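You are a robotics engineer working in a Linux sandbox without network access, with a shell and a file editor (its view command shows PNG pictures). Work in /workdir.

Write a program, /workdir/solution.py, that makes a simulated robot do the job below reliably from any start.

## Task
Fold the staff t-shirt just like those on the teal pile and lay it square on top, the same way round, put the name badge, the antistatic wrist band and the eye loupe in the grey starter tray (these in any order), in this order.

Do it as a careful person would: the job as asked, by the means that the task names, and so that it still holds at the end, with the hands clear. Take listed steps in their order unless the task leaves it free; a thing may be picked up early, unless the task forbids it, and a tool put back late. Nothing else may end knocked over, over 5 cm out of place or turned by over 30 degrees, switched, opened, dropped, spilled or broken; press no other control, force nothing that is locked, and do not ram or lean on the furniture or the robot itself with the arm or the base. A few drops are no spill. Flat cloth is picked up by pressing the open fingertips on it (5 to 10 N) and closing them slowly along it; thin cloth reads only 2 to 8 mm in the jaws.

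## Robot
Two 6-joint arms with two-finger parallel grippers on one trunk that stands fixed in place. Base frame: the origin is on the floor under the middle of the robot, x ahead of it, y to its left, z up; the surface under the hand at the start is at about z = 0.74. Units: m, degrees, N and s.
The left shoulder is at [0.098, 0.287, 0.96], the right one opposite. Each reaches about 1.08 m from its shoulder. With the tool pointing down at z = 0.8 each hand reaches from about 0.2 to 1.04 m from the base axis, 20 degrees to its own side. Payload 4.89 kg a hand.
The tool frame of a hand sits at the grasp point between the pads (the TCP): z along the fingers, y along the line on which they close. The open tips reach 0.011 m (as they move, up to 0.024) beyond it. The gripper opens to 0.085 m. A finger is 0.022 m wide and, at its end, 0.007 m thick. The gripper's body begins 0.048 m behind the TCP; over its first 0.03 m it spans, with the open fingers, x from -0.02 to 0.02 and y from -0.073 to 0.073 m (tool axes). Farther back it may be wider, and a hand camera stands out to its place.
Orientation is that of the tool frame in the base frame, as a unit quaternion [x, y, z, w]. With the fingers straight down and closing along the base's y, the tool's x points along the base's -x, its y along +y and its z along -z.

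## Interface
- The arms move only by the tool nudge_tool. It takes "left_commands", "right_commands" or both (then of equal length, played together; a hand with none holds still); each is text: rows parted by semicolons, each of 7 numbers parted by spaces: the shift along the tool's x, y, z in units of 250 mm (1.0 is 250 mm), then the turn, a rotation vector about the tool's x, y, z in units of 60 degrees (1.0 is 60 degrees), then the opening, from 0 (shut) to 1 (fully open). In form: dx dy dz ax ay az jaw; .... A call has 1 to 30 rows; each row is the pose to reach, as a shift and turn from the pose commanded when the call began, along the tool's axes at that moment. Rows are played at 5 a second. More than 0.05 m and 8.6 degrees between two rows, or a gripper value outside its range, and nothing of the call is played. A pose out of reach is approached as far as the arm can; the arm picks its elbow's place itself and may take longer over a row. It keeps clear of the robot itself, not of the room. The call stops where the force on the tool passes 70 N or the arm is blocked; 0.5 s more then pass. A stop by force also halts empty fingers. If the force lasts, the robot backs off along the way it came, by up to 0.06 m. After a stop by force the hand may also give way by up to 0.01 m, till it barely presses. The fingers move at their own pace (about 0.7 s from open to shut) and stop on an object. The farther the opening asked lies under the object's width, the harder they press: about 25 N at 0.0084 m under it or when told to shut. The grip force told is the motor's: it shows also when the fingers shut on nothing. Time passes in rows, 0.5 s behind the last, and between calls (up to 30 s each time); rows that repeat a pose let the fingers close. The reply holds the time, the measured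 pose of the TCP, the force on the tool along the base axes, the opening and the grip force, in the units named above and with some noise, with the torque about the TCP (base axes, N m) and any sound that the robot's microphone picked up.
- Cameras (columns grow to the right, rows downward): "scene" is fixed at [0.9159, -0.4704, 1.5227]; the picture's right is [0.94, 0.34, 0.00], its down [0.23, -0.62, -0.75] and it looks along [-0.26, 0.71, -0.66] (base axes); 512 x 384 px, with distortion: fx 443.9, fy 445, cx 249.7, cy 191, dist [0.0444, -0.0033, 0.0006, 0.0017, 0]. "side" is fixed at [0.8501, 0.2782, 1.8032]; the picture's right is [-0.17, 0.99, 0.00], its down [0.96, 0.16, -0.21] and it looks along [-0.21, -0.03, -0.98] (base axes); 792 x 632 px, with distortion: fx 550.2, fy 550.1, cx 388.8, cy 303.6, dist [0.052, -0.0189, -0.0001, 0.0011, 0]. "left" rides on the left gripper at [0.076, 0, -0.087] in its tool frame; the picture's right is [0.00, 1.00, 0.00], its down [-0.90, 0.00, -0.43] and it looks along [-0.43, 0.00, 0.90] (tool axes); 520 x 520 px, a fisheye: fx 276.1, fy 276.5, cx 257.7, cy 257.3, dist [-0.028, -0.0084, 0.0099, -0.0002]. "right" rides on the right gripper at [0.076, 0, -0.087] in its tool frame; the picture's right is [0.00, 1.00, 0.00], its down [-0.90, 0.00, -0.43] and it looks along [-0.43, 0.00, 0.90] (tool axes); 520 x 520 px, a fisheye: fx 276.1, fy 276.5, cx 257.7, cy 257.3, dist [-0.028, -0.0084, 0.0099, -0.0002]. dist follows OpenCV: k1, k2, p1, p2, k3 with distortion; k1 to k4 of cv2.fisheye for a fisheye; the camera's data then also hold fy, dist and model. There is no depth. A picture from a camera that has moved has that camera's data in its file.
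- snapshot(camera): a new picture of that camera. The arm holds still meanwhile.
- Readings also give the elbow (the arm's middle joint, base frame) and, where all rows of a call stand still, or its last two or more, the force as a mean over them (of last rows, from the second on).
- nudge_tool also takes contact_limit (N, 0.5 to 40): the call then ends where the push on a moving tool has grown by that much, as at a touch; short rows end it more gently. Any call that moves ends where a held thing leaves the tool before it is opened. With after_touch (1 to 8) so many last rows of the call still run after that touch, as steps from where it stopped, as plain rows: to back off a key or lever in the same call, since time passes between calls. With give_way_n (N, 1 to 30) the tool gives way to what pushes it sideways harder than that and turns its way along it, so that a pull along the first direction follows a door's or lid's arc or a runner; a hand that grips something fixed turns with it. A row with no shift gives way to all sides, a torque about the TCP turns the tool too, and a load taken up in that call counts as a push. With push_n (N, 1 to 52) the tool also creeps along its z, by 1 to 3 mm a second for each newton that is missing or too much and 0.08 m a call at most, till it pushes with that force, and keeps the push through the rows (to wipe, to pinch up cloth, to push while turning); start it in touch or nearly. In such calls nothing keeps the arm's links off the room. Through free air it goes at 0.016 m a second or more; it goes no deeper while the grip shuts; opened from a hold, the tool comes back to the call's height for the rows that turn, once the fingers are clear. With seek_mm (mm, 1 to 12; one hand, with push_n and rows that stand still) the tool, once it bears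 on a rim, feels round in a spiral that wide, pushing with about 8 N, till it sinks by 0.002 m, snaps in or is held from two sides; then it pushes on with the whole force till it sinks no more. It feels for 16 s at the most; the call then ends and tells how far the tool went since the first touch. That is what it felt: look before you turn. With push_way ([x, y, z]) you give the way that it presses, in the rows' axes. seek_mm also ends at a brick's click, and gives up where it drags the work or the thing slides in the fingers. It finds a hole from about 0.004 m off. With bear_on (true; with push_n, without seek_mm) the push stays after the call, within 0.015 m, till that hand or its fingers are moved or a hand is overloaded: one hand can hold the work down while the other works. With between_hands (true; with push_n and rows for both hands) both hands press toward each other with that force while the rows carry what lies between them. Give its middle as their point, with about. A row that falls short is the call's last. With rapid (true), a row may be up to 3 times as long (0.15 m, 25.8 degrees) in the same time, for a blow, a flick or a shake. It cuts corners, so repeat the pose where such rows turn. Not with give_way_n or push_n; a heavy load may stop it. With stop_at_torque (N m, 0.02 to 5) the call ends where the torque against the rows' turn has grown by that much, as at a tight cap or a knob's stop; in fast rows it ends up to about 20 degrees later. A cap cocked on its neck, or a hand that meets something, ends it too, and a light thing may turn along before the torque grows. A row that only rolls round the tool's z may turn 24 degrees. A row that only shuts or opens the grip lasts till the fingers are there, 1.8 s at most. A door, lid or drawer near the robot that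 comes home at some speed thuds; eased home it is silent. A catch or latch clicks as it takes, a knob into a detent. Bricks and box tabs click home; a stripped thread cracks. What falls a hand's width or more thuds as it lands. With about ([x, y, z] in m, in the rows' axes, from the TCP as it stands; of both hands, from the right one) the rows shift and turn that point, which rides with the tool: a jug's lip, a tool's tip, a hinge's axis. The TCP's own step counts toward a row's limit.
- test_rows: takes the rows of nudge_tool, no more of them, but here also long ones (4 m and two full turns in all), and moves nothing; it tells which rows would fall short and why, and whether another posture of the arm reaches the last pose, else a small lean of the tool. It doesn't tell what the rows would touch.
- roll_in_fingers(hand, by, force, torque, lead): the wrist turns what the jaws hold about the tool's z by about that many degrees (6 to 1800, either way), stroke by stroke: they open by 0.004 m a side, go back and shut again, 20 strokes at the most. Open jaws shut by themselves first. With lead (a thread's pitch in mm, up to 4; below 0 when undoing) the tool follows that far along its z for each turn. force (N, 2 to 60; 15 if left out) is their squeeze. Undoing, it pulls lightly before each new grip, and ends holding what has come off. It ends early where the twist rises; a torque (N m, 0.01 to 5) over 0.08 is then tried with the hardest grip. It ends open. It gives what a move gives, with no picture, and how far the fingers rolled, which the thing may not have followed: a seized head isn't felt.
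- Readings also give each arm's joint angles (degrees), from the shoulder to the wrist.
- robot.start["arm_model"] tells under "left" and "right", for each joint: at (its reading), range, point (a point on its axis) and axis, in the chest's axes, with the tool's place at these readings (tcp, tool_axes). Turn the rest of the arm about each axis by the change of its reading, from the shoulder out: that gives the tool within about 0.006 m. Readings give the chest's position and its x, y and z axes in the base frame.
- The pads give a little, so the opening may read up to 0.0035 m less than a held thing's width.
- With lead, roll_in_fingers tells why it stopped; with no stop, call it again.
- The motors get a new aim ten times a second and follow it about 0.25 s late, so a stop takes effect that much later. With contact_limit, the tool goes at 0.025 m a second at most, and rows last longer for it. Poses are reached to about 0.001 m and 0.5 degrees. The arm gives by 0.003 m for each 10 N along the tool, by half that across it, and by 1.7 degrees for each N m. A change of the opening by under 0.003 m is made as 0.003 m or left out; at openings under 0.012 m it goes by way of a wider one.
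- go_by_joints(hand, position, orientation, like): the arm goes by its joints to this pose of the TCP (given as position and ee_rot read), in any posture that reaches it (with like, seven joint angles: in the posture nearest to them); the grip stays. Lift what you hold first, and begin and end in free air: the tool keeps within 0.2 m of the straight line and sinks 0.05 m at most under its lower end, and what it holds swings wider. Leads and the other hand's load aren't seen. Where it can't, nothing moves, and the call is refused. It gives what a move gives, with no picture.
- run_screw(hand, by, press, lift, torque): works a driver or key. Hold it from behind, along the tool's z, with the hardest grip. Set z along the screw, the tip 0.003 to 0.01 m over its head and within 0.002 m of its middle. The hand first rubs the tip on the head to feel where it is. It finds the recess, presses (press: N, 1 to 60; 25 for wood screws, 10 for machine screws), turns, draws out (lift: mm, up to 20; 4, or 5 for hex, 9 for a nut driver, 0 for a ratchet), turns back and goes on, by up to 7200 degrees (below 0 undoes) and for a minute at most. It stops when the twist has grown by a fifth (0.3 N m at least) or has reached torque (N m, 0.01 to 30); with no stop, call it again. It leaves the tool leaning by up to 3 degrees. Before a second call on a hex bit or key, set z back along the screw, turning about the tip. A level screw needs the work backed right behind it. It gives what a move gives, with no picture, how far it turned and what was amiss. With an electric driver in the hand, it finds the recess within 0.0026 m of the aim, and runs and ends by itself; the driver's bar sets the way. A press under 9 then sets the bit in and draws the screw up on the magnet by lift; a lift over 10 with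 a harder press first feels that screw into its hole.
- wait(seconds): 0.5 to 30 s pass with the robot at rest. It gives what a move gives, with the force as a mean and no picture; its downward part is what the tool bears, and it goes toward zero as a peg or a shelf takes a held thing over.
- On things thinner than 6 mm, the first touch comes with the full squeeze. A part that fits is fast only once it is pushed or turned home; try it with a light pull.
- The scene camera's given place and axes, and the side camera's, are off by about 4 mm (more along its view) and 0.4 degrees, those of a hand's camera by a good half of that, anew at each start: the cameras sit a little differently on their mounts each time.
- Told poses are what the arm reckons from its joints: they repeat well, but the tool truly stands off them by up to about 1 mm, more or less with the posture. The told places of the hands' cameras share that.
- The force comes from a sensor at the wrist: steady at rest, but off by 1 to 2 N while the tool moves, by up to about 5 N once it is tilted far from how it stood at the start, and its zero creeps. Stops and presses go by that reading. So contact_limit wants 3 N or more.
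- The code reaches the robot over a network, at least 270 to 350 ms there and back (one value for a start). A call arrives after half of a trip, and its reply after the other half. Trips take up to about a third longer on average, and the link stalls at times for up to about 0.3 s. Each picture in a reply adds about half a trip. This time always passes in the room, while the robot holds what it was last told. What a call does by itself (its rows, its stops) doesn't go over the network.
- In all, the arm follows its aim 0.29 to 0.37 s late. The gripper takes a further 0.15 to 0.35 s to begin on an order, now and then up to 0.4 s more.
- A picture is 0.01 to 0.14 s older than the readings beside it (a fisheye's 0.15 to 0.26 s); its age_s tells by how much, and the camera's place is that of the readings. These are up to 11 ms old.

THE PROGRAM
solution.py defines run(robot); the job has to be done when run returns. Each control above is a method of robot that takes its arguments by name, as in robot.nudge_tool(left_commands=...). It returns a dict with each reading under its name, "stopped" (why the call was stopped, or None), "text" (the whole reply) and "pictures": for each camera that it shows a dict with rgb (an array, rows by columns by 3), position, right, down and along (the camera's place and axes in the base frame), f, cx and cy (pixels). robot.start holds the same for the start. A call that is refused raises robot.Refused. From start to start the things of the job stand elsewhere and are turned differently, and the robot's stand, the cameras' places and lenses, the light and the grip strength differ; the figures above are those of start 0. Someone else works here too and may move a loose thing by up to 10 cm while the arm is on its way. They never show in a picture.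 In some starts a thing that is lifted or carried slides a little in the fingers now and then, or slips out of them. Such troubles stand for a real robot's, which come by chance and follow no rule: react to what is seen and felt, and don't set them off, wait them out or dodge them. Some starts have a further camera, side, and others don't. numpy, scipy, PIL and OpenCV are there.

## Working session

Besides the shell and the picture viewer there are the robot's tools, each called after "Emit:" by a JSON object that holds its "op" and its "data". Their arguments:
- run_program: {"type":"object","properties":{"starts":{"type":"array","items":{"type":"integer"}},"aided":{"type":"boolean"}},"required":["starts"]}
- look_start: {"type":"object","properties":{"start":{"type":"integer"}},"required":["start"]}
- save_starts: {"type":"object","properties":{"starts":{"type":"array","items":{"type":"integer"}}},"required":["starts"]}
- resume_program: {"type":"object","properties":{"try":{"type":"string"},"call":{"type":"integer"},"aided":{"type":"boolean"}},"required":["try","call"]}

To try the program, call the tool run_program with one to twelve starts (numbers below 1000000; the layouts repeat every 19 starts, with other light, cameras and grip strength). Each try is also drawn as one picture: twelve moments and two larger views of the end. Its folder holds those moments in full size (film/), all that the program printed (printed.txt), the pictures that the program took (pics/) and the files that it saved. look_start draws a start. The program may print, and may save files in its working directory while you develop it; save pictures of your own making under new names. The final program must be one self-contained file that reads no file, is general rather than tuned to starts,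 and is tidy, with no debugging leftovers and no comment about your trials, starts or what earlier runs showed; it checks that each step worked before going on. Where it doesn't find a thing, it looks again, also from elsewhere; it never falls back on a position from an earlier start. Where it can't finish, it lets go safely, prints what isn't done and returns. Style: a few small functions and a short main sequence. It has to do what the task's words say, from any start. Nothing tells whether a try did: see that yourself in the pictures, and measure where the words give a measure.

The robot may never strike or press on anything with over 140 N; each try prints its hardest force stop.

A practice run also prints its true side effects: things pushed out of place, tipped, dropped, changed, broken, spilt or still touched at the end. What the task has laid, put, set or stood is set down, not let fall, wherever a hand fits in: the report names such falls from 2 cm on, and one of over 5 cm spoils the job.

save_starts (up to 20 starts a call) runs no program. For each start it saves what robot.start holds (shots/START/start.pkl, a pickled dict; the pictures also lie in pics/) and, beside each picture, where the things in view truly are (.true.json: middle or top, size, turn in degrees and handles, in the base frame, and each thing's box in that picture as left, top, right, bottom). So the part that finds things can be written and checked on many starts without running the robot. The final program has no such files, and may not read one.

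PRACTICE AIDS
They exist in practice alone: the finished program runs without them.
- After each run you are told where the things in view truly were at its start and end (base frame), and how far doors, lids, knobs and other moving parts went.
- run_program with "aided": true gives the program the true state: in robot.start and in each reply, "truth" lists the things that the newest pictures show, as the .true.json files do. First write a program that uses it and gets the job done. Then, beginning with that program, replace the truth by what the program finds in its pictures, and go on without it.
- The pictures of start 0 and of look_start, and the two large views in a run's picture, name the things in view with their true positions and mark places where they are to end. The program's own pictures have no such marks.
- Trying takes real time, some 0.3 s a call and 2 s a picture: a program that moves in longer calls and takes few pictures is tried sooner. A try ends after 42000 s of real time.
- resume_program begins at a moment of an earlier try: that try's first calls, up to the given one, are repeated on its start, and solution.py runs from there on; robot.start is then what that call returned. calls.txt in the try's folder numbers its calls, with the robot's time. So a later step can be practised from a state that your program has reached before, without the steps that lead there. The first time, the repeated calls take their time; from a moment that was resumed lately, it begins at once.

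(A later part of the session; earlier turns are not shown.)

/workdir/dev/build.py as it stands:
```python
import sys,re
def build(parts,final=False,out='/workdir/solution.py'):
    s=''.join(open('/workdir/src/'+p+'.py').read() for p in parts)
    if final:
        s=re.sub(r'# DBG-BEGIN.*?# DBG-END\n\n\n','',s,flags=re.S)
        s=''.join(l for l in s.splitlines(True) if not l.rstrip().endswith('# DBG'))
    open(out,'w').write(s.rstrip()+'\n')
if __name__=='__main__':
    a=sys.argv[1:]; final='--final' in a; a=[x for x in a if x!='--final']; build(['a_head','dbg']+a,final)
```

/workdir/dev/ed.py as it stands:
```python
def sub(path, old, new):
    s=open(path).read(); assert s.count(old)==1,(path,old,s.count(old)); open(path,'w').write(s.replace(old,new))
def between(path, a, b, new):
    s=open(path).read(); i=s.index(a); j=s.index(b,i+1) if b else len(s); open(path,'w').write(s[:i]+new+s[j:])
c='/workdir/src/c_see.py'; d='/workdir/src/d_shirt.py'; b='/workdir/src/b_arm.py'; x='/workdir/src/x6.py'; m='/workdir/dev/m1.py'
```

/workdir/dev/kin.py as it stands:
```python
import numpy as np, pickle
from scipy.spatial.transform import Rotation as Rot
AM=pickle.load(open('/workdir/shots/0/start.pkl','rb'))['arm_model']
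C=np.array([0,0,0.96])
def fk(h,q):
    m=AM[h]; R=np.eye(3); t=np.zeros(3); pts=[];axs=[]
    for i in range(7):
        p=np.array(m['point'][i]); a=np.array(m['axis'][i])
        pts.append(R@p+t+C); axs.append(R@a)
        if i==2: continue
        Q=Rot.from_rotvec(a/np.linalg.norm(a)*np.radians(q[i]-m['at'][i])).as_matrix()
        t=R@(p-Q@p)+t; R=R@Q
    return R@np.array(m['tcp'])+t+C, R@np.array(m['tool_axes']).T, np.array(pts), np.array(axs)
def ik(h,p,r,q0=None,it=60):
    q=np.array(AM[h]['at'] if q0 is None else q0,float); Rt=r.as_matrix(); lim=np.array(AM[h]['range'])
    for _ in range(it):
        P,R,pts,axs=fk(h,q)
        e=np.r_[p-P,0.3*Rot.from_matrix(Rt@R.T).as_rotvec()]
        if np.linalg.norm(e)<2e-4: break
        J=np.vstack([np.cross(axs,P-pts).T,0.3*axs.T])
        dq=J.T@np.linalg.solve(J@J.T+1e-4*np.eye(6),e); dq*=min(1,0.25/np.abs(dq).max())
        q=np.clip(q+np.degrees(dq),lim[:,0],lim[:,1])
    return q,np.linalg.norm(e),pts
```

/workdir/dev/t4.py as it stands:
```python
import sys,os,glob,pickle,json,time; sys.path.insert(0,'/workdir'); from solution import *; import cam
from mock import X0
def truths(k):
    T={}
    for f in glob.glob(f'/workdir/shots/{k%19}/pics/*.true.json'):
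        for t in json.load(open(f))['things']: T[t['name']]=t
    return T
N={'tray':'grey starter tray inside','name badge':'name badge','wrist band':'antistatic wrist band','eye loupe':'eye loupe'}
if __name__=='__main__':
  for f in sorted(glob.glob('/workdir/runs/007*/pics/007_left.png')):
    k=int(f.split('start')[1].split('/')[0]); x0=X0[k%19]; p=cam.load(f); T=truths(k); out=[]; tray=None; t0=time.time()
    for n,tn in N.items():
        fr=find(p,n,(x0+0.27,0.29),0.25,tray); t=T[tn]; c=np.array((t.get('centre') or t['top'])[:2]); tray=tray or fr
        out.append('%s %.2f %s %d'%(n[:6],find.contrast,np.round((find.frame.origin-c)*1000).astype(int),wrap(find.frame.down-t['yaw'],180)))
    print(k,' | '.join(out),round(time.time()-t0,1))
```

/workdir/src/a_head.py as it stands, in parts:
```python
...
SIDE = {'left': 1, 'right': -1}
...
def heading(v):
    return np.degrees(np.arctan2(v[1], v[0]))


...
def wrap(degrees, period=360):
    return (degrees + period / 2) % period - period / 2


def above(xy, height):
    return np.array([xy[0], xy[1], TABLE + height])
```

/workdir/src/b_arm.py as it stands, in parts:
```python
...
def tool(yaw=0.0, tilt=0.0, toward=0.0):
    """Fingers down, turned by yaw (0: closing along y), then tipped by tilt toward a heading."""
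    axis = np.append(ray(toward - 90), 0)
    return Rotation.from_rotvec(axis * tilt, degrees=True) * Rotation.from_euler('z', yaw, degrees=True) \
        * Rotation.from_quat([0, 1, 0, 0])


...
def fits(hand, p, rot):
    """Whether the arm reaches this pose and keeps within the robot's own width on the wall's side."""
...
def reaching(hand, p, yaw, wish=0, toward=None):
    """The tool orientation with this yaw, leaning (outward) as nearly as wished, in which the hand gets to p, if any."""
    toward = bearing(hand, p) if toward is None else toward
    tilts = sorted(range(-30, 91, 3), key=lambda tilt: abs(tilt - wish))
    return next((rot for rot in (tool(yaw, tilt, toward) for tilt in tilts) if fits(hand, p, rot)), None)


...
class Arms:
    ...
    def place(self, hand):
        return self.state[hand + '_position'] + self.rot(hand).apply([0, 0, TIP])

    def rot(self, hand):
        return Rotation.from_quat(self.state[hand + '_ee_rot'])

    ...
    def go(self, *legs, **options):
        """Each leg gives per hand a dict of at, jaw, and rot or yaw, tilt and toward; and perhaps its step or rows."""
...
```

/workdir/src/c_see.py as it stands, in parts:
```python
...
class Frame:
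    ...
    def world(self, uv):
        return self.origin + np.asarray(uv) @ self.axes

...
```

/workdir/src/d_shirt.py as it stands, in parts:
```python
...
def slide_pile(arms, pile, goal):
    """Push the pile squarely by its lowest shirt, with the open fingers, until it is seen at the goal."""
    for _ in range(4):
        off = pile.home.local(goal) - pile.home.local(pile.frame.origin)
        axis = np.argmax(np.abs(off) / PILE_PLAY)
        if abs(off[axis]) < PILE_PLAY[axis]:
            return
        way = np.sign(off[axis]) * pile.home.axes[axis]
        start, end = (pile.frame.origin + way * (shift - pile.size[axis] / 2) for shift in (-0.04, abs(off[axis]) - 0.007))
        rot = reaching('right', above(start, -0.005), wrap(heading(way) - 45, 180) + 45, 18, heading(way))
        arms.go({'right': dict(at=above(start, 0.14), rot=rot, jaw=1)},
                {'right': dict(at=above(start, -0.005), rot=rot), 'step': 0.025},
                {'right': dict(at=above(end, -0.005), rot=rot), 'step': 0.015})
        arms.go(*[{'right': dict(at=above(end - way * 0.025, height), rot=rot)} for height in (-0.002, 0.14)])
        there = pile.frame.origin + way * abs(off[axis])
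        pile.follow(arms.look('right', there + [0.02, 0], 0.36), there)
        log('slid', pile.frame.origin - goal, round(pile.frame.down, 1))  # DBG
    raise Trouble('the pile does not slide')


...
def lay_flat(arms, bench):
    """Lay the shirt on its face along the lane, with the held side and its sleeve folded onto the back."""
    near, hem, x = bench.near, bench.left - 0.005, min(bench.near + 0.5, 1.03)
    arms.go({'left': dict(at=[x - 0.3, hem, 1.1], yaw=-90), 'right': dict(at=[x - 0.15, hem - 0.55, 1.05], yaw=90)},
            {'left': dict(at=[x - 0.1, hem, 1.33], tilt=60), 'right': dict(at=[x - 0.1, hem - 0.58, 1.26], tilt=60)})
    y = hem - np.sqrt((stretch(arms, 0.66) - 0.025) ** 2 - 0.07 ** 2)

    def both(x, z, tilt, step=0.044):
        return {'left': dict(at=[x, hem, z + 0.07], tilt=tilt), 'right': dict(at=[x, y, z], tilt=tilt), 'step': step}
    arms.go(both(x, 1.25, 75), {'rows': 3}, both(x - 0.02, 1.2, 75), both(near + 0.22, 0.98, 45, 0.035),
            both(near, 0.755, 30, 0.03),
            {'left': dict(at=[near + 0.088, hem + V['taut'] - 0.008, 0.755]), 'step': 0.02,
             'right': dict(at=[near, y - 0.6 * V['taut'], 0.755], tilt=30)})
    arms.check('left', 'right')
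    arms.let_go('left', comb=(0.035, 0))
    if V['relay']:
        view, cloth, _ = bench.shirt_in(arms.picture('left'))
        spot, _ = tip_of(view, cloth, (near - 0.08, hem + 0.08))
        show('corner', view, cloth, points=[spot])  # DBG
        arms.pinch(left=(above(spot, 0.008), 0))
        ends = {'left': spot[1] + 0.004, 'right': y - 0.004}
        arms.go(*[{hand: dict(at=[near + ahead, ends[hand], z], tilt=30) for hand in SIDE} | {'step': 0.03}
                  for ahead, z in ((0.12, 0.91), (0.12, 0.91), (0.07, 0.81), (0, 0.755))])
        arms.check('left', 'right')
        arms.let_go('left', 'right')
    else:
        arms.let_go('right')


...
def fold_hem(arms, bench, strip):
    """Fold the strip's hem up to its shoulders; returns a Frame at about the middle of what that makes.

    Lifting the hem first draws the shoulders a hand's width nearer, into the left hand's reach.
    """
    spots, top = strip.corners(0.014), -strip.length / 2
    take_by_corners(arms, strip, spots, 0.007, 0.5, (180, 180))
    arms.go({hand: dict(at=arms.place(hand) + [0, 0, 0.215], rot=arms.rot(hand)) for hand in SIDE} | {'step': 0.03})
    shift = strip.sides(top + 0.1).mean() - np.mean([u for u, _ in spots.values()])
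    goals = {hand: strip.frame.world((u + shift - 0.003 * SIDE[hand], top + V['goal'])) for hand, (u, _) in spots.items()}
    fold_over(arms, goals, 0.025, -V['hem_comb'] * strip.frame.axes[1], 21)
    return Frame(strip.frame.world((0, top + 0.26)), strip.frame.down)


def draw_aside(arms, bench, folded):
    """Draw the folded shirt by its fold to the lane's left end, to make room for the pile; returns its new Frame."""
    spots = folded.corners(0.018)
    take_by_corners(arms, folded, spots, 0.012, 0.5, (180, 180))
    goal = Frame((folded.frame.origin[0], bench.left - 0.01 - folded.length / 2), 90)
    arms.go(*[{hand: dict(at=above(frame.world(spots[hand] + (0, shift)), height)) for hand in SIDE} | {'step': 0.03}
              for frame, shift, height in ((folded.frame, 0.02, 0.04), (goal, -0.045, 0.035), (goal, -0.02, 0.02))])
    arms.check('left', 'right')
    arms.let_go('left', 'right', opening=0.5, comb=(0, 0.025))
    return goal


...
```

```bash
cd /workdir/dev; cat mock.py | head -80; VAR="dict(relay=1)" python3 m1.py 0 2 12 15 8 4 5 18 2>&1 | tail -50
```

```text
"""Kinematic stand-in for the robot: checks reach and room clearance of a program's motions."""
import numpy as np, pickle, json, glob, sys
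from scipy.spatial.transform import Rotation as Rot
from kin import fk, ik
X0=[.425,.425,.225,.425,.325,.475,.475,.475,.475,.425,.425,.325,.525,.225,.475,.225,.425,.425,.375]
def segdist(a,b,c,d):
    t=np.linspace(0,1,8)[:,None]; return np.linalg.norm((a+(b-a)*t)[:,None]-(c+(d-c)*t)[None],axis=-1).min()
class Mock:
    class Refused(Exception): pass
    def __init__(s,k,quiet=False):
        s.start=pickle.load(open(f'/workdir/shots/{k}/start.pkl','rb')); s.x0=X0[k%19]; s.wall=0.57+(0.05 if k in(17,18) else 0)
        T={}
        for f in glob.glob(f'/workdir/shots/{k}/pics/*.true.json'):
            for t in json.load(open(f))['things']: T[t['name']]=t
        s.start['truth']=list(T.values())
        s.q={h:np.array(s.start[h+'_joint angles']) for h in('left','right')}; s.jaw={'left':1,'right':1}; s.t=0; s.n=0; s.quiet=quiet
    def reply(s):
        r=dict(s.start); r['pictures']={}; r['time_s']=s.t; r['text']=''
        for h in s.q:
            P,R,pts,_=fk(h,s.q[h]); r[h+'_position']=P.round(4).tolist(); r[h+'_ee_rot']=Rot.from_matrix(R).as_quat().tolist(); r[h+'_joint angles']=s.q[h].tolist(); r[h+'_grip_width']=max(0.004,0.085*s.jaw[h]); r[h+'_elbow']=pts[3].tolist()
        return r
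    def chain(s,h):
        P,R,pts,_=fk(h,s.q[h]); return np.array([pts[3],pts[4],pts[5],pts[6],P-R[:,2]*0.06]),P+R@[0.076,0,-0.087],P
    def nudge_tool(s,left_commands=None,right_commands=None,**kw):
        s.n+=1
        rows={h:np.array([[float(v) for v in r.split()] for r in c.split(';')]) for h,c in(('left',left_commands),('right',right_commands)) if c}
        base={h:fk(h,s.q[h])[:2] for h in rows}; n=len(next(iter(rows.values()))); assert n<=30 and all(len(v)==n for v in rows.values())
        k=3 if kw.get('rapid') else 1
        for h,v in rows.items():
            w=np.vstack([np.zeros(7),v]); assert np.linalg.norm(np.diff(w[:,:3],axis=0),axis=1).max()*0.25<=0.05*k+1e-6,'row too long'
            r=Rot.from_rotvec(w[:,3:6]*60,degrees=True); assert np.degrees((r[:-1].inv()*r[1:]).magnitude()).max()<=8.6*k,'turn too long'
        bad={}
        def note(key,v,lim):
            if v<lim: bad[key]=min(bad.get(key,9),round(float(v),3))
        for i in range(n):
            for h,v in rows.items():
                P,R=base[h]; p=P+R@(v[i,:3]*0.25); r=Rot.from_matrix(R)*Rot.from_rotvec(v[i,3:6]*60,degrees=True)
                q,e,_=ik(h,p,r,s.q[h],it=25); note(h+' jump',-np.abs(q-s.q[h]).max(),-25*k); s.q[h]=q; s.jaw[h]=v[i,6]; note(h+' reach',-e,-0.003)
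                c,cam,P=s.chain(h)
                note(h+' wall',s.wall-c[:,1].max()-0.06,0.01)
                note(h+' table',min([c[j,2]-0.74-0.05 for j in range(4) if c[j,0]>s.x0-0.05]+[cam[2]-0.76 if cam[0]>s.x0-0.02 else 1]),0.005)
                note(h+' shelf',min(np.hypot(max(s.x0+0.5-x,0),max(1.46-z,z-1.54,0))-0.06 for x,y,z in np.vstack([c,P])),0.02)
                note(h+' trunk',min(np.hypot(max(x-0.16,0),max(z-0.96,0.85-z,0))-0.05 for x,y,z in np.vstack([c[1:],P])),0.01)
                note(h+' wrist sing',abs(np.sin(np.radians(q[5]))),0.17)
            a,b=s.chain('left')[0],s.chain('right')[0]
            note('arms',min(segdist(a[u],a[u+1],b[w],b[w+1]) for u in range(4) for w in range(4))-0.12,0.02)
        s.t+=n*0.2+0.9
        if bad and not s.quiet: print('  !! call',s.n,bad,{h:fk(h,s.q[h])[0].round(2).tolist() for h in rows})
        s.bad=bad
        return s.reply()
    def wait(s,seconds): s.t+=seconds; return s.reply()
    def snapshot(s,camera): s.n+=1; s.t+=0.4; return {'pictures':{camera:s.start['pictures'].get(camera)},'stopped':None}
if __name__=='__main__':
    import os; sys.path.insert(0,'/workdir'); import solution; os.makedirs('/tmp/mock',exist_ok=True); os.chdir('/tmp/mock')
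    solution.QUIET=True
    for k in sys.argv[1:]:
        m=Mock(int(k)); print('== start',k,'x0',m.x0); solution.run(m); print('time',round(m.t),'calls',m.n)
== start 0 0.425
time 260 calls 89
== start 2 0.225
time 237 calls 81
== start 12 0.525
  !! call 57 {'arms': 0.014} {'left': [0.61, 0.18, 0.78], 'right': [0.81, 0.17, 0.78]}
  !! call 58 {'arms': 0.008} {'left': [0.61, 0.2, 0.88], 'right': [0.8, 0.19, 0.88]}
  !! call 66 {'right reach': -0.031} {'right': [0.84, -0.32, 0.76]}
time 253 calls 87
== start 15 0.225
  !! call 40 {'left trunk': -0.002} {'left': [0.37, 0.12, 0.78], 'right': [0.38, -0.52, 0.78]}
  !! call 41 {'left trunk': -0.002} {'left': [0.36, 0.13, 0.87], 'right': [0.38, -0.52, 0.88]}
time 237 calls 81
== start 8 0.475
  !! call 52 {'right reach': -0.2} {'left': [0.56, 0.12, 0.99], 'right': [0.7, 0.08, 0.84]}
time 261 calls 89
== start 4 0.325
time 224 calls 77
== start 5 0.475
  !! call 49 {'right reach': -0.188} {'left': [0.56, 0.22, 0.99], 'right': [0.71, 0.18, 0.84]}
time 249 calls 86
== start 18 0.375
  !! call 52 {'right reach': -0.103} {'left': [0.46, 0.22, 0.99], 'right': [0.64, 0.2, 0.91]}
  !! call 53 {'right jump': -26.611} {'left': [0.45, -0.29, 0.79], 'right': [0.67, -0.29, 0.79]}
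time 237 calls 81
```

```bash
cd /workdir; PYTHONPATH=dev python3 - <<'E'
from ed import *
sub(d,"arms.go({hand: dict(at=arms.place(hand) + [0, 0, 0.215], rot=arms.rot(hand)) for hand in SIDE} | {'step': 0.03})",
 "arms.go({hand: dict(at=arms.place(hand) + [0, 0, 0.215], tilt=21 * (hand == 'left')) for hand in SIDE} | {'step': 0.03})")
sub(d,"rot = reaching('right', above(start, -0.005), wrap(","rot = reaching('right', above(start, 0.14), wrap(")
sub(d,"{hand: dict(at=[near + ahead, ends[hand], z], tilt=30) for hand in SIDE}","{hand: dict(at=[near + ahead, ends[hand], z], tilt=21) for hand in SIDE}")
sub(d,"{hand: dict(at=above(frame.world(spots[hand] + (0, shift)), height)) for hand in SIDE} | {'step': 0.03}\n","{hand: dict(at=above(frame.world(spots[hand] + (0, shift)), height), tilt=12 * (hand == 'left')) for hand in SIDE} | {'step': 0.03}\n")
E
python3 dev/build.py b_arm c_see d_shirt e_things x6; cd dev; VAR="dict(relay=1)" python3 m1.py 0 1 2 3 4 5 6 7 8 9 10 11 12 13 14 15 16 17 18 2>&1 | tail -70
```

```text
== start 0 0.425
  !! call 81 {'right trunk': -0.019} {'right': [0.47, -0.43, 0.76]}
time 260 calls 89
== start 1 0.425
time 237 calls 81
== start 2 0.225
time 237 calls 81
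== start 3 0.425
time 226 calls 77
== start 4 0.325
time 224 calls 77
== start 5 0.475
time 249 calls 86
== start 6 0.475
  !! call 81 {'right trunk': -0.025} {'right': [0.51, -0.39, 0.76]}
time 260 calls 89
== start 7 0.475
  !! call 81 {'right trunk': -0.012} {'right': [0.51, -0.37, 0.76]}
time 259 calls 89
== start 8 0.475
  !! call 81 {'right trunk': -0.031} {'right': [0.51, -0.42, 0.76]}
time 261 calls 89
== start 9 0.425
time 237 calls 81
== start 10 0.425
time 237 calls 81
== start 11 0.325
time 237 calls 81
== start 12 0.525
time 253 calls 87
== start 13 0.225
time 236 calls 81
== start 14 0.475
time 249 calls 86
== start 15 0.225
time 237 calls 81
== start 16 0.425
time 225 calls 77
== start 17 0.425
  !! call 81 {'right trunk': -0.012} {'right': [0.46, -0.38, 0.76]}
time 257 calls 89
== start 18 0.375
time 237 calls 81
```

```bash
cd /workdir; PYTHONPATH=dev python3 - <<'E'
from ed import *
sub(b,"""    return next((rot for rot in (tool(yaw, tilt, toward) for tilt in tilts) if fits(hand, p, rot)), None)""",
"""    rots = (tool(yaw, tilt, toward) for tilt in tilts)
    return next((rot for rot in rots if all(fits(hand, point, rot) for point in np.atleast_2d(p))), None)""")
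sub(d,"rot = reaching('right', above(start, 0.14), wrap(heading(way) - 45, 180) + 45, 18, heading(way))",
"rot = reaching('right', [above(start, 0.14), above(start, 0)], wrap(heading(way) - 45, 180) + 45, 18, heading(way))")
E
python3 dev/build.py b_arm c_see d_shirt e_things x6; cd dev; VAR="dict(relay=1)" python3 m1.py 0 6 7 8 12 17 2>&1 | tail -70;  VAR="dict(relay=1)" python3 m1.py 0 2 5 8 12 13 15 18 --rec | tail -1; cd ..; python3 dev/build.py x8; cat dev/paths.py
```

```text
== start 0 0.425
time 260 calls 89
== start 6 0.475
time 260 calls 89
== start 7 0.475
time 259 calls 89
== start 8 0.475
time 261 calls 89
== start 12 0.525
time 253 calls 87
== start 17 0.425
time 257 calls 89
450
import sys,glob,re
R=[eval(l) for f in glob.glob(f'/workdir/runs/{sys.argv[1]}_start*/trace.txt') for l in open(f)]
for r in sorted(R,key=lambda r:(r[1],r[0])):
    if r[2]!='every row is in reach':
        print(r[0],r[1],' | '.join(re.sub(r' would fall short: row|\(\d is at the shoulder\)|; (no|another).*|short by | m and.*| hand','',l) for l in r[2].split('\n'))[:150],r[3],r[4])
print(len(R))
```

Emit:
{"op": "run_program", "data": {"starts": [0], "aided": true}}

```text
start 0: the program ran to its end; ended at 168 s after 450 calls; force stops 0; side effects: none; picture: runs/023_start0/film.png
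truly, at the start (base frame, m): teal staff t-shirt middle [0.64, -0.113, 0.784], its own corners (two of the hem, then the upper outer ends) [[0.545, -0.114, 0.744], [0.652, -0.095, 0.742], [0.55, -0.235, 0.752], [0.575, -0.048, 0.741]], the middle of its top edge [0.748, -0.153, 0.744], 12% lying open; name badge middle [0.488, 0.315, 0.748], turned 110.0 degrees; grey starter tray inside top [0.738, 0.256, 0.744], turned -106.0 degrees; antistatic wrist band middle [0.578, 0.315, 0.749], turned -102.0 degrees; eye loupe middle [0.587, 0.391, 0.757], turned -166.0 degrees
truly, at the end (base frame, m): teal staff t-shirt middle [0.64, -0.113, 0.784], its own corners (two of the hem, then the upper outer ends) [[0.545, -0.114, 0.744], [0.652, -0.095, 0.742], [0.55, -0.235, 0.752], [0.575, -0.048, 0.741]], the middle of its top edge [0.748, -0.153, 0.744], 12% lying open; name badge middle [0.488, 0.315, 0.748], turned 110.0 degrees; grey starter tray inside top [0.738, 0.256, 0.744], turned -106.0 degrees; antistatic wrist band middle [0.578, 0.315, 0.749], turned -102.0 degrees; eye loupe middle [0.587, 0.391, 0.757], turned -166.0 degrees
```

```bash
cd /workdir; python3 dev/paths.py 023
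```

```text
450
```

```bash
cd /workdir; python3 dev/build.py b_arm c_see d_shirt e_things x6
```

```text
(no output)
```

Emit:
{"op": "run_program", "data": {"starts": [456,493,458,483,460,461,462,487,476,465,490,467], "aided": true}}

```text
start 456: the program ran to its end; ended at 308 s after 87 calls; force stops 0; side effects: none; picture: runs/024_start456/film.png
truly, at the start (base frame, m): teal staff t-shirt middle [0.64, -0.113, 0.784], its own corners (two of the hem, then the upper outer ends) [[0.545, -0.114, 0.744], [0.652, -0.095, 0.742], [0.55, -0.235, 0.752], [0.575, -0.048, 0.741]], the middle of its top edge [0.748, -0.153, 0.744], 12% lying open; name badge middle [0.488, 0.315, 0.748], turned 110.0 degrees; grey starter tray inside top [0.738, 0.256, 0.744], turned -106.0 degrees; antistatic wrist band middle [0.578, 0.315, 0.749], turned -102.0 degrees; eye loupe middle [0.587, 0.391, 0.757], turned -166.0 degrees; grey starter tray middle [0.738, 0.256, 0.755], turned -106.0 degrees
truly, at the end (base frame, m): teal staff t-shirt middle [0.636, -0.634, 0.797], its own corners (two of the hem, then the upper outer ends) [[0.791, -0.579, 0.79], [0.751, -0.779, 0.8], [0.688, -0.575, 0.788], [0.637, -0.668, 0.788]], the middle of its top edge [0.75, -0.639, 0.803], 25% lying open; name badge middle [0.488, 0.315, 0.748], turned 110.0 degrees; grey starter tray inside top [0.738, 0.256, 0.744], turned -106.0 degrees; antistatic wrist band middle [0.578, 0.315, 0.749], turned -102.0 degrees; eye loupe middle [0.587, 0.391, 0.757], turned -166.0 degrees; folded teal t-shirt middle [0.669, -0.637, 0.769], turned -89.0 degrees; folded teal t-shirt middle [0.677, -0.639, 0.749], turned -91.0 degrees; yellow screen cloth middle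 [0.938, -0.684, 0.761], its own corners [[0.943, -0.575, 0.742], [0.991, -0.654, 0.747], [0.864, -0.786, 0.741], [0.895, -0.651, 0.741]], 21% lying open
slid [0.001, -0.0] 181.0
pinch 6.5
pinch 4.7
diagonal 0.004 882
pinch 3.6
flat 0.004 89 crease [-0.136, -0.126]
pinch 4.7 3.6
strip 86 w [0.253, 0.255] l 0.657 skew 0.004 out 0.013
pinch 4.7 5.2
double 86 w [0.266, 0.28] l 0.363 skew 0.014 out 0.013
pinch 8.8 7.3
aside 91 w [0.279, 0.271] l 0.373 skew 0.004 out 0.01
slid [-0.003, -0.0] 182.0
slid [-0.012, 0.002] 181.7
pinch 4.7 7.3
hanging 0.017 lying 0
hanging 0.005 lying 0
laid over [0.004, -0.012] [0.007, -0.003] print [-0.001, 0.045] 1
slid [0.016, 0.002] 180.3
slid [0.016, -0.003] 180.3

start 493: the program ran to its end; ended at 309 s after 83 calls; force stops 0; side effects: none; picture: runs/024_start493/film.png
truly, at the start (base frame, m): teal staff t-shirt middle [0.563, -0.065, 0.784], its own corners (two of the hem, then the upper outer ends) [[0.468, -0.062, 0.745], [0.575, -0.047, 0.742], [0.467, -0.183, 0.752], [0.501, 0.003, 0.741]], the middle of its top edge [0.669, -0.11, 0.744], 12% lying open; name badge middle [0.441, 0.39, 0.748], turned 127.0 degrees; grey starter tray inside top [0.679, 0.367, 0.744], turned -104.0 degrees; antistatic wrist band middle [0.526, 0.335, 0.749], turned -82.0 degrees; eye loupe middle [0.486, 0.489, 0.757], turned -65.0 degrees
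truly, at the end (base frame, m): teal staff t-shirt middle [0.574, -0.535, 0.798], its own corners (two of the hem, then the upper outer ends) [[0.734, -0.444, 0.789], [0.701, -0.666, 0.78], [0.626, -0.508, 0.782], [0.608, -0.569, 0.803]], the middle of its top edge [0.664, -0.555, 0.82], 24% lying open; name badge middle [0.441, 0.39, 0.748], turned 127.0 degrees; grey starter tray inside top [0.679, 0.367, 0.744], turned -104.0 degrees; antistatic wrist band middle [0.526, 0.335, 0.749], turned -82.0 degrees; eye loupe middle [0.486, 0.489, 0.757], turned -65.0 degrees; folded teal t-shirt middle [0.603, -0.532, 0.769], turned -87.0 degrees; folded teal t-shirt middle [0.608, -0.531, 0.749], turned -89.0 degrees; grey starter tray middle [0.679, 0.367, 0.755], turned -104.0 degrees
slid [0.004, 0.003] 181.8
pinch 6.0
pinch 4.4
diagonal 0.005 855
pinch 5.2
pinch 4.4
flat 0.004 92 crease [-0.119, -0.111]
pinch 4.0 4.4
strip 89 w [0.251, 0.27] l 0.653 skew -0.006 out 0.025
pinch 5.2 4.8
double 89 w [0.302, 0.272] l 0.362 skew 0.017 out 0.01
pinch 8.0 6.8
aside 91 w [0.308, 0.275] l 0.37 skew 0.007 out 0.011
slid [-0.006, 0.007] 183.1
pinch 4.8 7.2
hanging 0.021 lying 0
hanging 0.009 lying 0
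laid over [0.017, -0.01] [-0.006, 0.002] print [0.005, 0.026] -1
slid [-0.006, -0.007] 182.8

start 458: the program ran to its end; ended at 276 s after 77 calls; force stops 0; side effects: staff pile was pushed out of place; staff tee is still touched; picture: runs/024_start458/film.png
truly, at the start (base frame, m): teal staff t-shirt middle [0.467, -0.084, 0.784], its own corners (two of the hem, then the upper outer ends) [[0.373, -0.091, 0.745], [0.478, -0.066, 0.742], [0.384, -0.211, 0.752], [0.4, -0.023, 0.741]], the middle of its top edge [0.577, -0.119, 0.744], 12% lying open; name badge middle [0.297, 0.359, 0.748], turned 175.0 degrees; grey starter tray inside top [0.562, 0.31, 0.744], turned -94.0 degrees; antistatic wrist band middle [0.375, 0.289, 0.749], turned 55.0 degrees; eye loupe middle [0.421, 0.435, 0.757], turned -71.0 degrees; grey starter tray middle [0.562, 0.31, 0.755], turned -94.0 degrees
truly, at the end (base frame, m): teal staff t-shirt middle [0.275, -0.415, 0.935], its own corners (two of the hem, then the upper outer ends) [[0.366, -0.356, 0.808], [0.273, -0.504, 1.069], [0.301, -0.436, 0.938], [0.284, -0.381, 0.964]], the middle of its top edge [0.199, -0.411, 1.022], 15% lying open; name badge middle [0.297, 0.359, 0.748], turned 175.0 degrees; grey starter tray inside top [0.562, 0.31, 0.744], turned -94.0 degrees; antistatic wrist band middle [0.375, 0.289, 0.749], turned 55.0 degrees; eye loupe middle [0.421, 0.435, 0.757], turned -71.0 degrees; folded teal t-shirt middle [0.449, -0.402, 0.769], turned -87.0 degrees; folded teal t-shirt middle [0.454, -0.401, 0.749], turned -89.0 degrees
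slid [0.001, 0.006] 180.9
pinch 6.4
pinch 5.9
diagonal 0.004 744
pinch 6.4
flat 0.004 91 crease [-0.135, -0.11]
pinch 3.3 5.5
strip 85 w [0.267, 0.262] l 0.648 skew 0.024 out 0.012
pinch 2.4 2.0
again 2.9
again 3.5
double 94 w [0.27, 0.293] l 0.371 skew -0.01 out 0.009
pinch 3.5 6.4
aside 90 w [0.277, 0.295] l 0.378 skew -0.013 out 0.008
slid [-0.003, 0.002] 182.2
pinch 1.1 4.0
again 5.9
hanging 0.004 lying 0
hanging 0.004 lying 0
, approached as far as the arm can: row 1 (row 1: the arm would meet the other arm; short by 0.015 m and 0.0 degrees)
right_positi
TROUBLE an arm cannot follow its path

start 483: the program ran to its end; ended at 350 s after 98 calls; force stops 0; side effects: staff pile was pushed out of place; picture: runs/024_start483/film.png
truly, at the start (base frame, m): teal staff t-shirt middle [0.698, -0.095, 0.784], its own corners (two of the hem, then the upper outer ends) [[0.604, -0.087, 0.744], [0.712, -0.079, 0.742], [0.596, -0.207, 0.752], [0.641, -0.024, 0.741]], the middle of its top edge [0.801, -0.147, 0.744], 12% lying open; name badge middle [0.548, 0.323, 0.748], turned -63.0 degrees; grey starter tray inside top [0.786, 0.256, 0.744], turned -101.0 degrees; antistatic wrist band middle [0.639, 0.311, 0.749], turned -63.0 degrees; eye loupe middle [0.618, 0.411, 0.757], turned -71.0 degrees
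truly, at the end (base frame, m): teal staff t-shirt middle [0.688, -0.438, 0.795], its own corners (two of the hem, then the upper outer ends) [[0.836, -0.388, 0.792], [0.816, -0.597, 0.79], [0.747, -0.416, 0.789], [0.712, -0.486, 0.796]], the middle of its top edge [0.741, -0.443, 0.808], 25% lying open; name badge middle [0.548, 0.323, 0.748], turned -63.0 degrees; grey starter tray inside top [0.786, 0.256, 0.744], turned -101.0 degrees; antistatic wrist band middle [0.639, 0.311, 0.749], turned -63.0 degrees; eye loupe middle [0.618, 0.411, 0.757], turned -71.0 degrees; folded teal t-shirt middle [0.713, -0.444, 0.769], turned -90.0 degrees; folded teal t-shirt middle [0.722, -0.446, 0.749], turned -92.0 degrees
slid [-0.002, 0.002] 179.7
pinch 2.7
pinch 4.3
diagonal 0.006 793
pinch 5.7
pinch 4.9
flat 0.005 92 crease [-0.138, -0.115]
pinch 4.3 4.3
strip 89 w [0.267, 0.281] l 0.665 skew 0.009 out 0.025
pinch 5.7 4.9
double 94 w [0.298, 0.297] l 0.366 skew 0.012 out 0.009
pinch 8.4 8.4
aside 90 w [0.306, 0.293] l 0.373 skew 0.012 out 0.011
slid [-0.002, -0.002] 181.0
slid [-0.011, 0.005] 180.0
pinch 4.1 5.9
hanging 0.01 lying 0
hanging 0.002 lying 0
laid over [0.023, -0.013] [0.019, -0.001] print [0.019, 0.027] -3
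slid [0.009, 0.019] 178.0
slid [0.009, 0.018] 178.7
slid [0.009, 0.017] 178.7
slid [0.009, 0.016] 178.7
TROUBLE the pile does not slide

start 460: the program ran to its end; ended at 312 s after 87 calls; force stops 0; side effects: none; picture: runs/024_start460/film.png
truly, at the start (base frame, m): teal staff t-shirt middle [0.553, -0.156, 0.784], its own corners (two of the hem, then the upper outer ends) [[0.458, -0.149, 0.744], [0.566, -0.139, 0.742], [0.452, -0.27, 0.752], [0.495, -0.086, 0.741]], the middle of its top edge [0.657, -0.207, 0.744], 12% lying open; name badge middle [0.384, 0.349, 0.748], turned 157.0 degrees; grey starter tray inside top [0.649, 0.383, 0.744], turned -98.0 degrees; antistatic wrist band middle [0.465, 0.276, 0.749], turned -81.0 degrees; eye loupe middle [0.453, 0.423, 0.757], turned -40.0 degrees; grey starter tray middle [0.649, 0.383, 0.755], turned -98.0 degrees
truly, at the end (base frame, m): teal staff t-shirt middle [0.511, -0.639, 0.795], its own corners (two of the hem, then the upper outer ends) [[0.656, -0.618, 0.785], [0.673, -0.708, 0.79], [0.514, -0.626, 0.784], [0.455, -0.652, 0.79]], the middle of its top edge [0.677, -0.639, 0.789], 26% lying open; name badge middle [0.384, 0.349, 0.748], turned 157.0 degrees; grey starter tray inside top [0.649, 0.383, 0.744], turned -98.0 degrees; antistatic wrist band middle [0.465, 0.276, 0.749], turned -81.0 degrees; eye loupe middle [0.453, 0.423, 0.757], turned -40.0 degrees; folded teal t-shirt middle [0.543, -0.636, 0.769], turned -89.0 degrees; folded teal t-shirt middle [0.549, -0.639, 0.749], turned -91.0 degrees; grey starter tray middle [0.649, 0.383, 0.755], turned -98.0 degrees
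pinch 4.8
pinch 4.4
diagonal 0.004 832
pinch 4.0
flat 0.005 90 crease [-0.128, -0.117]
pinch 4.0 4.4
strip 86 w [0.274, 0.269] l 0.666 skew 0.005 out 0.008
pinch 4.4 7.6
double 90 w [0.277, 0.295] l 0.348 skew -0.005 out 0.008
pinch 7.2 8.8
aside 89 w [0.282, 0.296] l 0.352 skew -0.008 out 0.008
slid [-0.008, 0.0] 181.7
pinch 3.6 6.8
hanging 0.006 lying 1
hanging 0.006 lying 1
laid over [0.018, -0.007] [0.016, 0.002] print [-0.005, 0.053] 8
slid [-0.012, -0.017] 183.0
slid [-0.012, -0.018] 183.3
slid [-0.012, -0.017] 182.7
slid [-0.012, -0.017] 183.0
TROUBLE the pile does not slide

start 461: the program ran to its end; ended at 362 s after 103 calls; force stops 0; side effects: none; picture: runs/024_start461/film.png
truly, at the start (base frame, m): teal staff t-shirt middle [0.759, -0.101, 0.784], its own corners (two of the hem, then the upper outer ends) [[0.665, -0.112, 0.744], [0.769, -0.081, 0.742], [0.683, -0.232, 0.752], [0.688, -0.043, 0.741]], the middle of its top edge [0.871, -0.13, 0.744], 12% lying open; name badge middle [0.566, 0.398, 0.748], turned 125.0 degrees; grey starter tray inside top [0.788, 0.408, 0.744], turned -99.0 degrees; antistatic wrist band middle [0.612, 0.289, 0.749], turned 149.0 degrees; eye loupe middle [0.638, 0.405, 0.757], turned -84.0 degrees
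truly, at the end (base frame, m): teal staff t-shirt middle [0.641, -0.65, 0.793], its own corners (two of the hem, then the upper outer ends) [[0.764, -0.613, 0.783], [0.824, -0.751, 0.781], [0.657, -0.67, 0.784], [0.634, -0.492, 0.777]], the middle of its top edge [0.833, -0.684, 0.781], 30% lying open; name badge middle [0.566, 0.398, 0.748], turned 125.0 degrees; grey starter tray inside top [0.788, 0.408, 0.744], turned -99.0 degrees; antistatic wrist band middle [0.612, 0.289, 0.749], turned 149.0 degrees; eye loupe middle [0.638, 0.405, 0.757], turned -84.0 degrees; folded teal t-shirt middle [0.705, -0.634, 0.769], turned -91.0 degrees; folded teal t-shirt middle [0.711, -0.637, 0.749], turned -90.0 degrees
pinch 4.5
pinch 4.5
diagonal 0.005 894
pinch 4.8
pinch 6.9
flat 0.005 94 crease [-0.142, -0.11]
pinch 4.5 4.8
strip 90 w [0.264, 0.273] l 0.665 skew 0.01 out 0.008
pinch 4.8 5.1
double 86 w [0.26, 0.294] l 0.345 skew -0.005 out 0.011
pinch 8.1 8.4
aside 90 w [0.284, 0.284] l 0.352 skew 0.0 out 0.008
slid [0.005, -0.018] 178.7
slid [0.002, 0.005] 179.7
slid [-0.019, 0.01] 178.7
pinch 3.3 6.3
hanging 0.016 lying 0
hanging 0.014 lying 0
laid over [0.019, -0.009] [0.023, 0.036] print [-0.015, 0.054] -2
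slid [-0.023, -0.006] 181.7
slid [-0.027, -0.029] 181.3
slid [-0.028, -0.028] 182.0
slid [-0.027, -0.028] 181.7
slid [-0.028, -0.027] 182.0
TROUBLE the pile does not slide

start 462: the program ran to its end; ended at 319 s after 91 calls; force stops 0; side effects: none; picture: runs/024_start462/film.png
truly, at the start (base frame, m): teal staff t-shirt middle [0.678, -0.077, 0.784], its own corners (two of the hem, then the upper outer ends) [[0.584, -0.083, 0.745], [0.69, -0.058, 0.742], [0.594, -0.203, 0.752], [0.611, -0.015, 0.741]], the middle of its top edge [0.788, -0.113, 0.744], 12% lying open; name badge middle [0.532, 0.339, 0.748], turned 136.0 degrees; grey starter tray inside top [0.797, 0.287, 0.744], turned -78.0 degrees; antistatic wrist band middle [0.624, 0.299, 0.749], turned -102.0 degrees; eye loupe middle [0.61, 0.421, 0.757], turned -120.0 degrees; grey starter tray middle [0.797, 0.287, 0.755], turned -78.0 degrees
truly, at the end (base frame, m): teal staff t-shirt middle [0.677, -0.639, 0.793], its own corners (two of the hem, then the upper outer ends) [[0.842, -0.589, 0.794], [0.841, -0.699, 0.789], [0.677, -0.589, 0.783], [0.658, -0.671, 0.794]], the middle of its top edge [0.84, -0.63, 0.787], 27% lying open; name badge middle [0.532, 0.339, 0.748], turned 136.0 degrees; grey starter tray inside top [0.797, 0.287, 0.744], turned -78.0 degrees; antistatic wrist band middle [0.624, 0.299, 0.749], turned -102.0 degrees; eye loupe middle [0.61, 0.421, 0.757], turned -120.0 degrees; folded teal t-shirt middle [0.708, -0.632, 0.769], turned -91.0 degrees; folded teal t-shirt middle [0.718, -0.636, 0.749], turned -90.0 degrees
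slid [0.003, 0.003] -179.7
pinch 5.1
pinch 4.5
diagonal 0.005 808
pinch 4.5
flat 0.004 89 crease [-0.153, -0.134]
pinch 6.1 5.1
strip 86 w [0.271, 0.268] l 0.665 skew 0.014 out 0.01
pinch 4.5 6.7
double 90 w [0.258, 0.301] l 0.352 skew 0.001 out 0.011
pinch 7.7 7.7
aside 90 w [0.276, 0.291] l 0.359 skew -0.002 out 0.01
slid [0.007, -0.014] -180.3
slid [-0.016, -0.012] -181.0
pinch 7.7 9.3
hanging 0.009 lying 0
hanging 0.003 lying 0
laid over [0.014, -0.013] [0.014, 0.006] print [-0.004, 0.048] 6
slid [0.007, -0.017] -176.7
slid [0.004, -0.001] -176.7
slid [0.001, -0.015] -177.7

start 487: the program ran to its end; ended at 335 s after 93 calls; force stops 0; side effects: none; picture: runs/024_start487/film.png
truly, at the start (base frame, m): teal staff t-shirt middle [0.754, -0.072, 0.784], its own corners (two of the hem, then the upper outer ends) [[0.66, -0.081, 0.744], [0.765, -0.052, 0.742], [0.676, -0.201, 0.752], [0.685, -0.012, 0.741]], the middle of its top edge [0.866, -0.103, 0.744], 12% lying open; name badge middle [0.598, 0.396, 0.748], turned 164.0 degrees; grey starter tray inside top [0.87, 0.359, 0.744], turned -91.0 degrees; antistatic wrist band middle [0.682, 0.286, 0.749], turned 95.0 degrees; eye loupe middle [0.686, 0.393, 0.757], turned 89.0 degrees
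truly, at the end (base frame, m): teal staff t-shirt middle [0.732, -0.622, 0.793], its own corners (two of the hem, then the upper outer ends) [[0.879, -0.591, 0.808], [0.887, -0.728, 0.793], [0.765, -0.578, 0.787], [0.744, -0.666, 0.794]], the middle of its top edge [0.89, -0.619, 0.791], 26% lying open; name badge middle [0.598, 0.396, 0.748], turned 164.0 degrees; grey starter tray inside top [0.87, 0.359, 0.744], turned -91.0 degrees; antistatic wrist band middle [0.682, 0.286, 0.749], turned 95.0 degrees; eye loupe middle [0.686, 0.393, 0.757], turned 89.0 degrees; folded teal t-shirt middle [0.753, -0.627, 0.769], turned -90.0 degrees; folded teal t-shirt middle [0.767, -0.631, 0.749], turned -91.0 degrees
pinch 5.9
pinch 5.6
diagonal 0.005 714
pinch 5.2
pinch 5.6
flat 0.005 89 crease [-0.127, -0.129]
pinch 2.3 4.9
strip 88 w [0.265, 0.269] l 0.673 skew -0.0 out 0.01
pinch 5.2 5.6
double 81 w [0.272, 0.289] l 0.359 skew -0.004 out 0.008
pinch 5.6 6.8
aside 91 w [0.286, 0.28] l 0.368 skew -0.005 out 0.008
slid [-0.007, 0.007] 181.7
slid [-0.019, 0.012] 180.7
pinch 4.3 7.6
hanging 0.017 lying 0
hanging 0.005 lying 0
laid over [0.003, -0.013] [0.01, -0.002] print [0.02, 0.036] -2
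slid [0.001, 0.018] 179.7
slid [0.0, 0.008] 179.7
slid [-0.003, 0.01] 179.3

start 476: the program ran to its end; ended at 288 s after 79 calls; force stops 0; side effects: none; picture: runs/024_start476/film.png
truly, at the start (base frame, m): teal staff t-shirt middle [0.677, -0.188, 0.784], its own corners (two of the hem, then the upper outer ends) [[0.583, -0.177, 0.745], [0.691, -0.172, 0.742], [0.571, -0.298, 0.752], [0.622, -0.115, 0.741]], the middle of its top edge [0.778, -0.243, 0.744], 12% lying open; name badge middle [0.503, 0.354, 0.748], turned -145.0 degrees; grey starter tray inside top [0.739, 0.326, 0.744], turned -82.0 degrees; antistatic wrist band middle [0.589, 0.281, 0.749], turned 7.0 degrees; eye loupe middle [0.608, 0.432, 0.757], turned -14.0 degrees
truly, at the end (base frame, m): teal staff t-shirt middle [0.606, -0.619, 0.796], its own corners (two of the hem, then the upper outer ends) [[0.763, -0.576, 0.788], [0.752, -0.693, 0.789], [0.589, -0.581, 0.786], [0.599, -0.656, 0.791]], the middle of its top edge [0.772, -0.625, 0.787], 25% lying open; name badge middle [0.503, 0.354, 0.748], turned -145.0 degrees; grey starter tray inside top [0.739, 0.326, 0.744], turned -82.0 degrees; antistatic wrist band middle [0.589, 0.281, 0.749], turned 7.0 degrees; eye loupe middle [0.608, 0.432, 0.757], turned -14.0 degrees; folded teal t-shirt middle [0.641, -0.618, 0.769], turned -89.0 degrees; folded teal t-shirt middle [0.647, -0.621, 0.749], turned -91.0 degrees
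slid [-0.0, 0.003] 179.7
pinch 5.1
pinch 3.6
diagonal 0.005 793
pinch 5.1
flat 0.004 90 crease [-0.147, -0.119]
pinch 4.4 3.2
strip 86 w [0.267, 0.277] l 0.661 skew 0.012 out 0.01
pinch 4.7 6.5
double 92 w [0.264, 0.306] l 0.353 skew 0.008 out 0.013
pinch 7.2 6.1
aside 91 w [0.268, 0.304] l 0.362 skew 0.002 out 0.011
slid [-0.003, 0.001] 181.3
pinch 4.0 7.2
hanging 0.008 lying 0
hanging 0.0 lying 0
laid over [0.015, -0.012] [0.02, -0.0] print [-0.004, 0.052] 2
slid [-0.007, -0.006] 185.0

start 465: the program ran to its end; ended at 334 s after 93 calls; force stops 0; side effects: none; picture: runs/024_start465/film.png
truly, at the start (base frame, m): teal staff t-shirt middle [0.691, -0.113, 0.784], its own corners (two of the hem, then the upper outer ends) [[0.597, -0.114, 0.745], [0.704, -0.095, 0.742], [0.601, -0.235, 0.752], [0.628, -0.048, 0.741]], the middle of its top edge [0.8, -0.154, 0.744], 12% lying open; name badge middle [0.488, 0.31, 0.748], turned -77.0 degrees; grey starter tray inside top [0.75, 0.308, 0.744], turned -92.0 degrees; antistatic wrist band middle [0.561, 0.288, 0.749], turned -96.0 degrees; eye loupe middle [0.617, 0.408, 0.757], turned -27.0 degrees; grey starter tray middle [0.75, 0.308, 0.755], turned -92.0 degrees
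truly, at the end (base frame, m): teal staff t-shirt middle [0.641, -0.635, 0.793], its own corners (two of the hem, then the upper outer ends) [[0.786, -0.594, 0.798], [0.792, -0.697, 0.79], [0.674, -0.573, 0.799], [0.678, -0.68, 0.789]], the middle of its top edge [0.805, -0.631, 0.801], 26% lying open; name badge middle [0.488, 0.31, 0.748], turned -77.0 degrees; grey starter tray inside top [0.75, 0.308, 0.744], turned -92.0 degrees; antistatic wrist band middle [0.561, 0.288, 0.749], turned -96.0 degrees; eye loupe middle [0.617, 0.408, 0.757], turned -27.0 degrees; folded teal t-shirt middle [0.663, -0.629, 0.769], turned -90.0 degrees; folded teal t-shirt middle [0.672, -0.638, 0.749], turned -92.0 degrees; yellow screen cloth middle [0.938, -0.684, 0.761], its own corners [[0.942, -0.575, 0.742], [0.991, -0.655, 0.747], [0.863, -0.786, 0.741], [0.894, -0.651, 0.741]], 21% lying open
slid [0.0, 0.004] 180.3
pinch 6.4
pinch 6.0
diagonal 0.005 786
pinch 3.9
pinch 4.8
flat 0.005 89 crease [-0.138, -0.137]
pinch 4.4 4.4
strip 87 w [0.268, 0.274] l 0.671 skew 0.002 out 0.009
pinch 2.3 6.4
again 3.9
double 89 w [0.278, 0.296] l 0.355 skew 0.004 out 0.007
pinch 5.5 6.9
aside 92 w [0.29, 0.288] l 0.36 skew 0.001 out 0.008
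slid [-0.0, -0.012] 180.3
slid [-0.008, -0.011] 180.3
pinch 6.9 9.9
hanging -0.006 lying 0
hanging 0.002 lying 0
laid over [0.006, -0.005] [0.008, -0.003] print [0.014, 0.042] 0
slid [0.011, -0.004] 180.3
slid [0.01, 0.001] 179.0

start 490: the program ran to its end; ended at 268 s after 72 calls; force stops 0; side effects: staff pile was pushed out of place; staff tee is still touched; picture: runs/024_start490/film.png
truly, at the start (base frame, m): teal staff t-shirt middle [0.466, -0.092, 0.784], its own corners (two of the hem, then the upper outer ends) [[0.372, -0.086, 0.744], [0.48, -0.075, 0.742], [0.367, -0.208, 0.752], [0.407, -0.023, 0.741]], the middle of its top edge [0.571, -0.141, 0.744], 12% lying open; name badge middle [0.306, 0.328, 0.748], turned -43.0 degrees; grey starter tray inside top [0.552, 0.24, 0.744], turned -93.0 degrees; antistatic wrist band middle [0.401, 0.277, 0.749], turned -93.0 degrees; eye loupe middle [0.406, 0.361, 0.757], turned -103.0 degrees; grey starter tray middle [0.552, 0.24, 0.755], turned -93.0 degrees
truly, at the end (base frame, m): teal staff t-shirt middle [0.278, -0.433, 0.978], its own corners (two of the hem, then the upper outer ends) [[0.266, -0.409, 1.12], [0.26, -0.491, 1.109], [0.263, -0.371, 1.029], [0.268, -0.441, 0.973]], the middle of its top edge [0.21, -0.466, 1.047], 10% lying open; name badge middle [0.306, 0.328, 0.748], turned -43.0 degrees; grey starter tray inside top [0.552, 0.24, 0.744], turned -93.0 degrees; antistatic wrist band middle [0.401, 0.277, 0.749], turned -93.0 degrees; eye loupe middle [0.406, 0.361, 0.757], turned -103.0 degrees; folded teal t-shirt middle [0.447, -0.457, 0.769], turned -87.0 degrees; folded teal t-shirt middle [0.452, -0.457, 0.749], turned -89.0 degrees
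slid [0.002, 0.001] 181.0
pinch 3.5
pinch 4.5
diagonal 0.005 928
pinch 4.5
flat 0.004 90 crease [-0.149, -0.131]
pinch 3.5 3.5
strip 87 w [0.271, 0.263] l 0.65 skew 0.009 out 0.007
pinch 3.2 4.5
double 89 w [0.264, 0.302] l 0.367 skew -0.01 out 0.013
pinch 8.0 7.3
aside 91 w [0.27, 0.298] l 0.373 skew -0.009 out 0.01
slid [-0.002, 0.0] 182.3
pinch 1.3 8.0
again 4.0
hanging 0.004 lying 0
hanging 0.004 lying 0
, approached as far as the arm can: row 24 (row 24: the arm would meet the other arm; short by 0.021 m and 3.0 degrees)
left joint
TROUBLE an arm cannot follow its path

start 467: the program ran to its end; ended at 330 s after 89 calls; force stops 0; side effects: none; picture: runs/024_start467/film.png
truly, at the start (base frame, m): teal staff t-shirt middle [0.521, -0.081, 0.784], its own corners (two of the hem, then the upper outer ends) [[0.427, -0.079, 0.744], [0.534, -0.063, 0.742], [0.428, -0.2, 0.752], [0.459, -0.014, 0.741]], the middle of its top edge [0.628, -0.125, 0.744], 12% lying open; name badge middle [0.417, 0.381, 0.748], turned 149.0 degrees; grey starter tray inside top [0.637, 0.309, 0.744], turned -102.0 degrees; antistatic wrist band middle [0.492, 0.292, 0.749], turned -111.0 degrees; eye loupe middle [0.508, 0.44, 0.757], turned -168.0 degrees; grey starter tray middle [0.637, 0.309, 0.755], turned -102.0 degrees
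truly, at the end (base frame, m): teal staff t-shirt middle [0.519, -0.635, 0.795], its own corners (two of the hem, then the upper outer ends) [[0.671, -0.558, 0.79], [0.671, -0.69, 0.792], [0.528, -0.597, 0.784], [0.512, -0.668, 0.798]], the middle of its top edge [0.673, -0.625, 0.802], 25% lying open; name badge middle [0.417, 0.381, 0.748], turned 149.0 degrees; grey starter tray inside top [0.637, 0.309, 0.744], turned -102.0 degrees; antistatic wrist band middle [0.492, 0.292, 0.749], turned -111.0 degrees; eye loupe middle [0.508, 0.44, 0.757], turned -168.0 degrees; folded teal t-shirt middle [0.546, -0.634, 0.769], turned -89.0 degrees; folded teal t-shirt middle [0.553, -0.636, 0.749], turned -91.0 degrees; grey starter tray middle [0.637, 0.309, 0.755], turned -102.0 degrees
slid [0.0, 0.001] 180.0
pinch 5.2
TROUBLE stopped in row 22 (right hand): the held thing left the tool; the commanded pose is now the measured one
pinch 4.4
pinch 4.4
diagonal 0.005 849
pinch 4.8
pinch 2.4
flat 0.005 89 crease [-0.13, -0.13]
pinch 4.0 4.0
strip 88 w [0.269, 0.272] l 0.672 skew 0.001 out 0.008
pinch 5.2 4.8
double 87 w [0.276, 0.286] l 0.354 skew 0.011 out 0.007
pinch 7.6 6.8
aside 91 w [0.283, 0.28] l 0.356 skew 0.006 out 0.007
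slid [-0.005, -0.003] 182.0
pinch 6.0 6.4
hanging -0.009 lying 0
hanging 0.001 lying 0
laid over [0.015, -0.009] [0.001, -0.001] print [0.012, 0.046] 0
slid [-0.008, 0.0] 181.0
```

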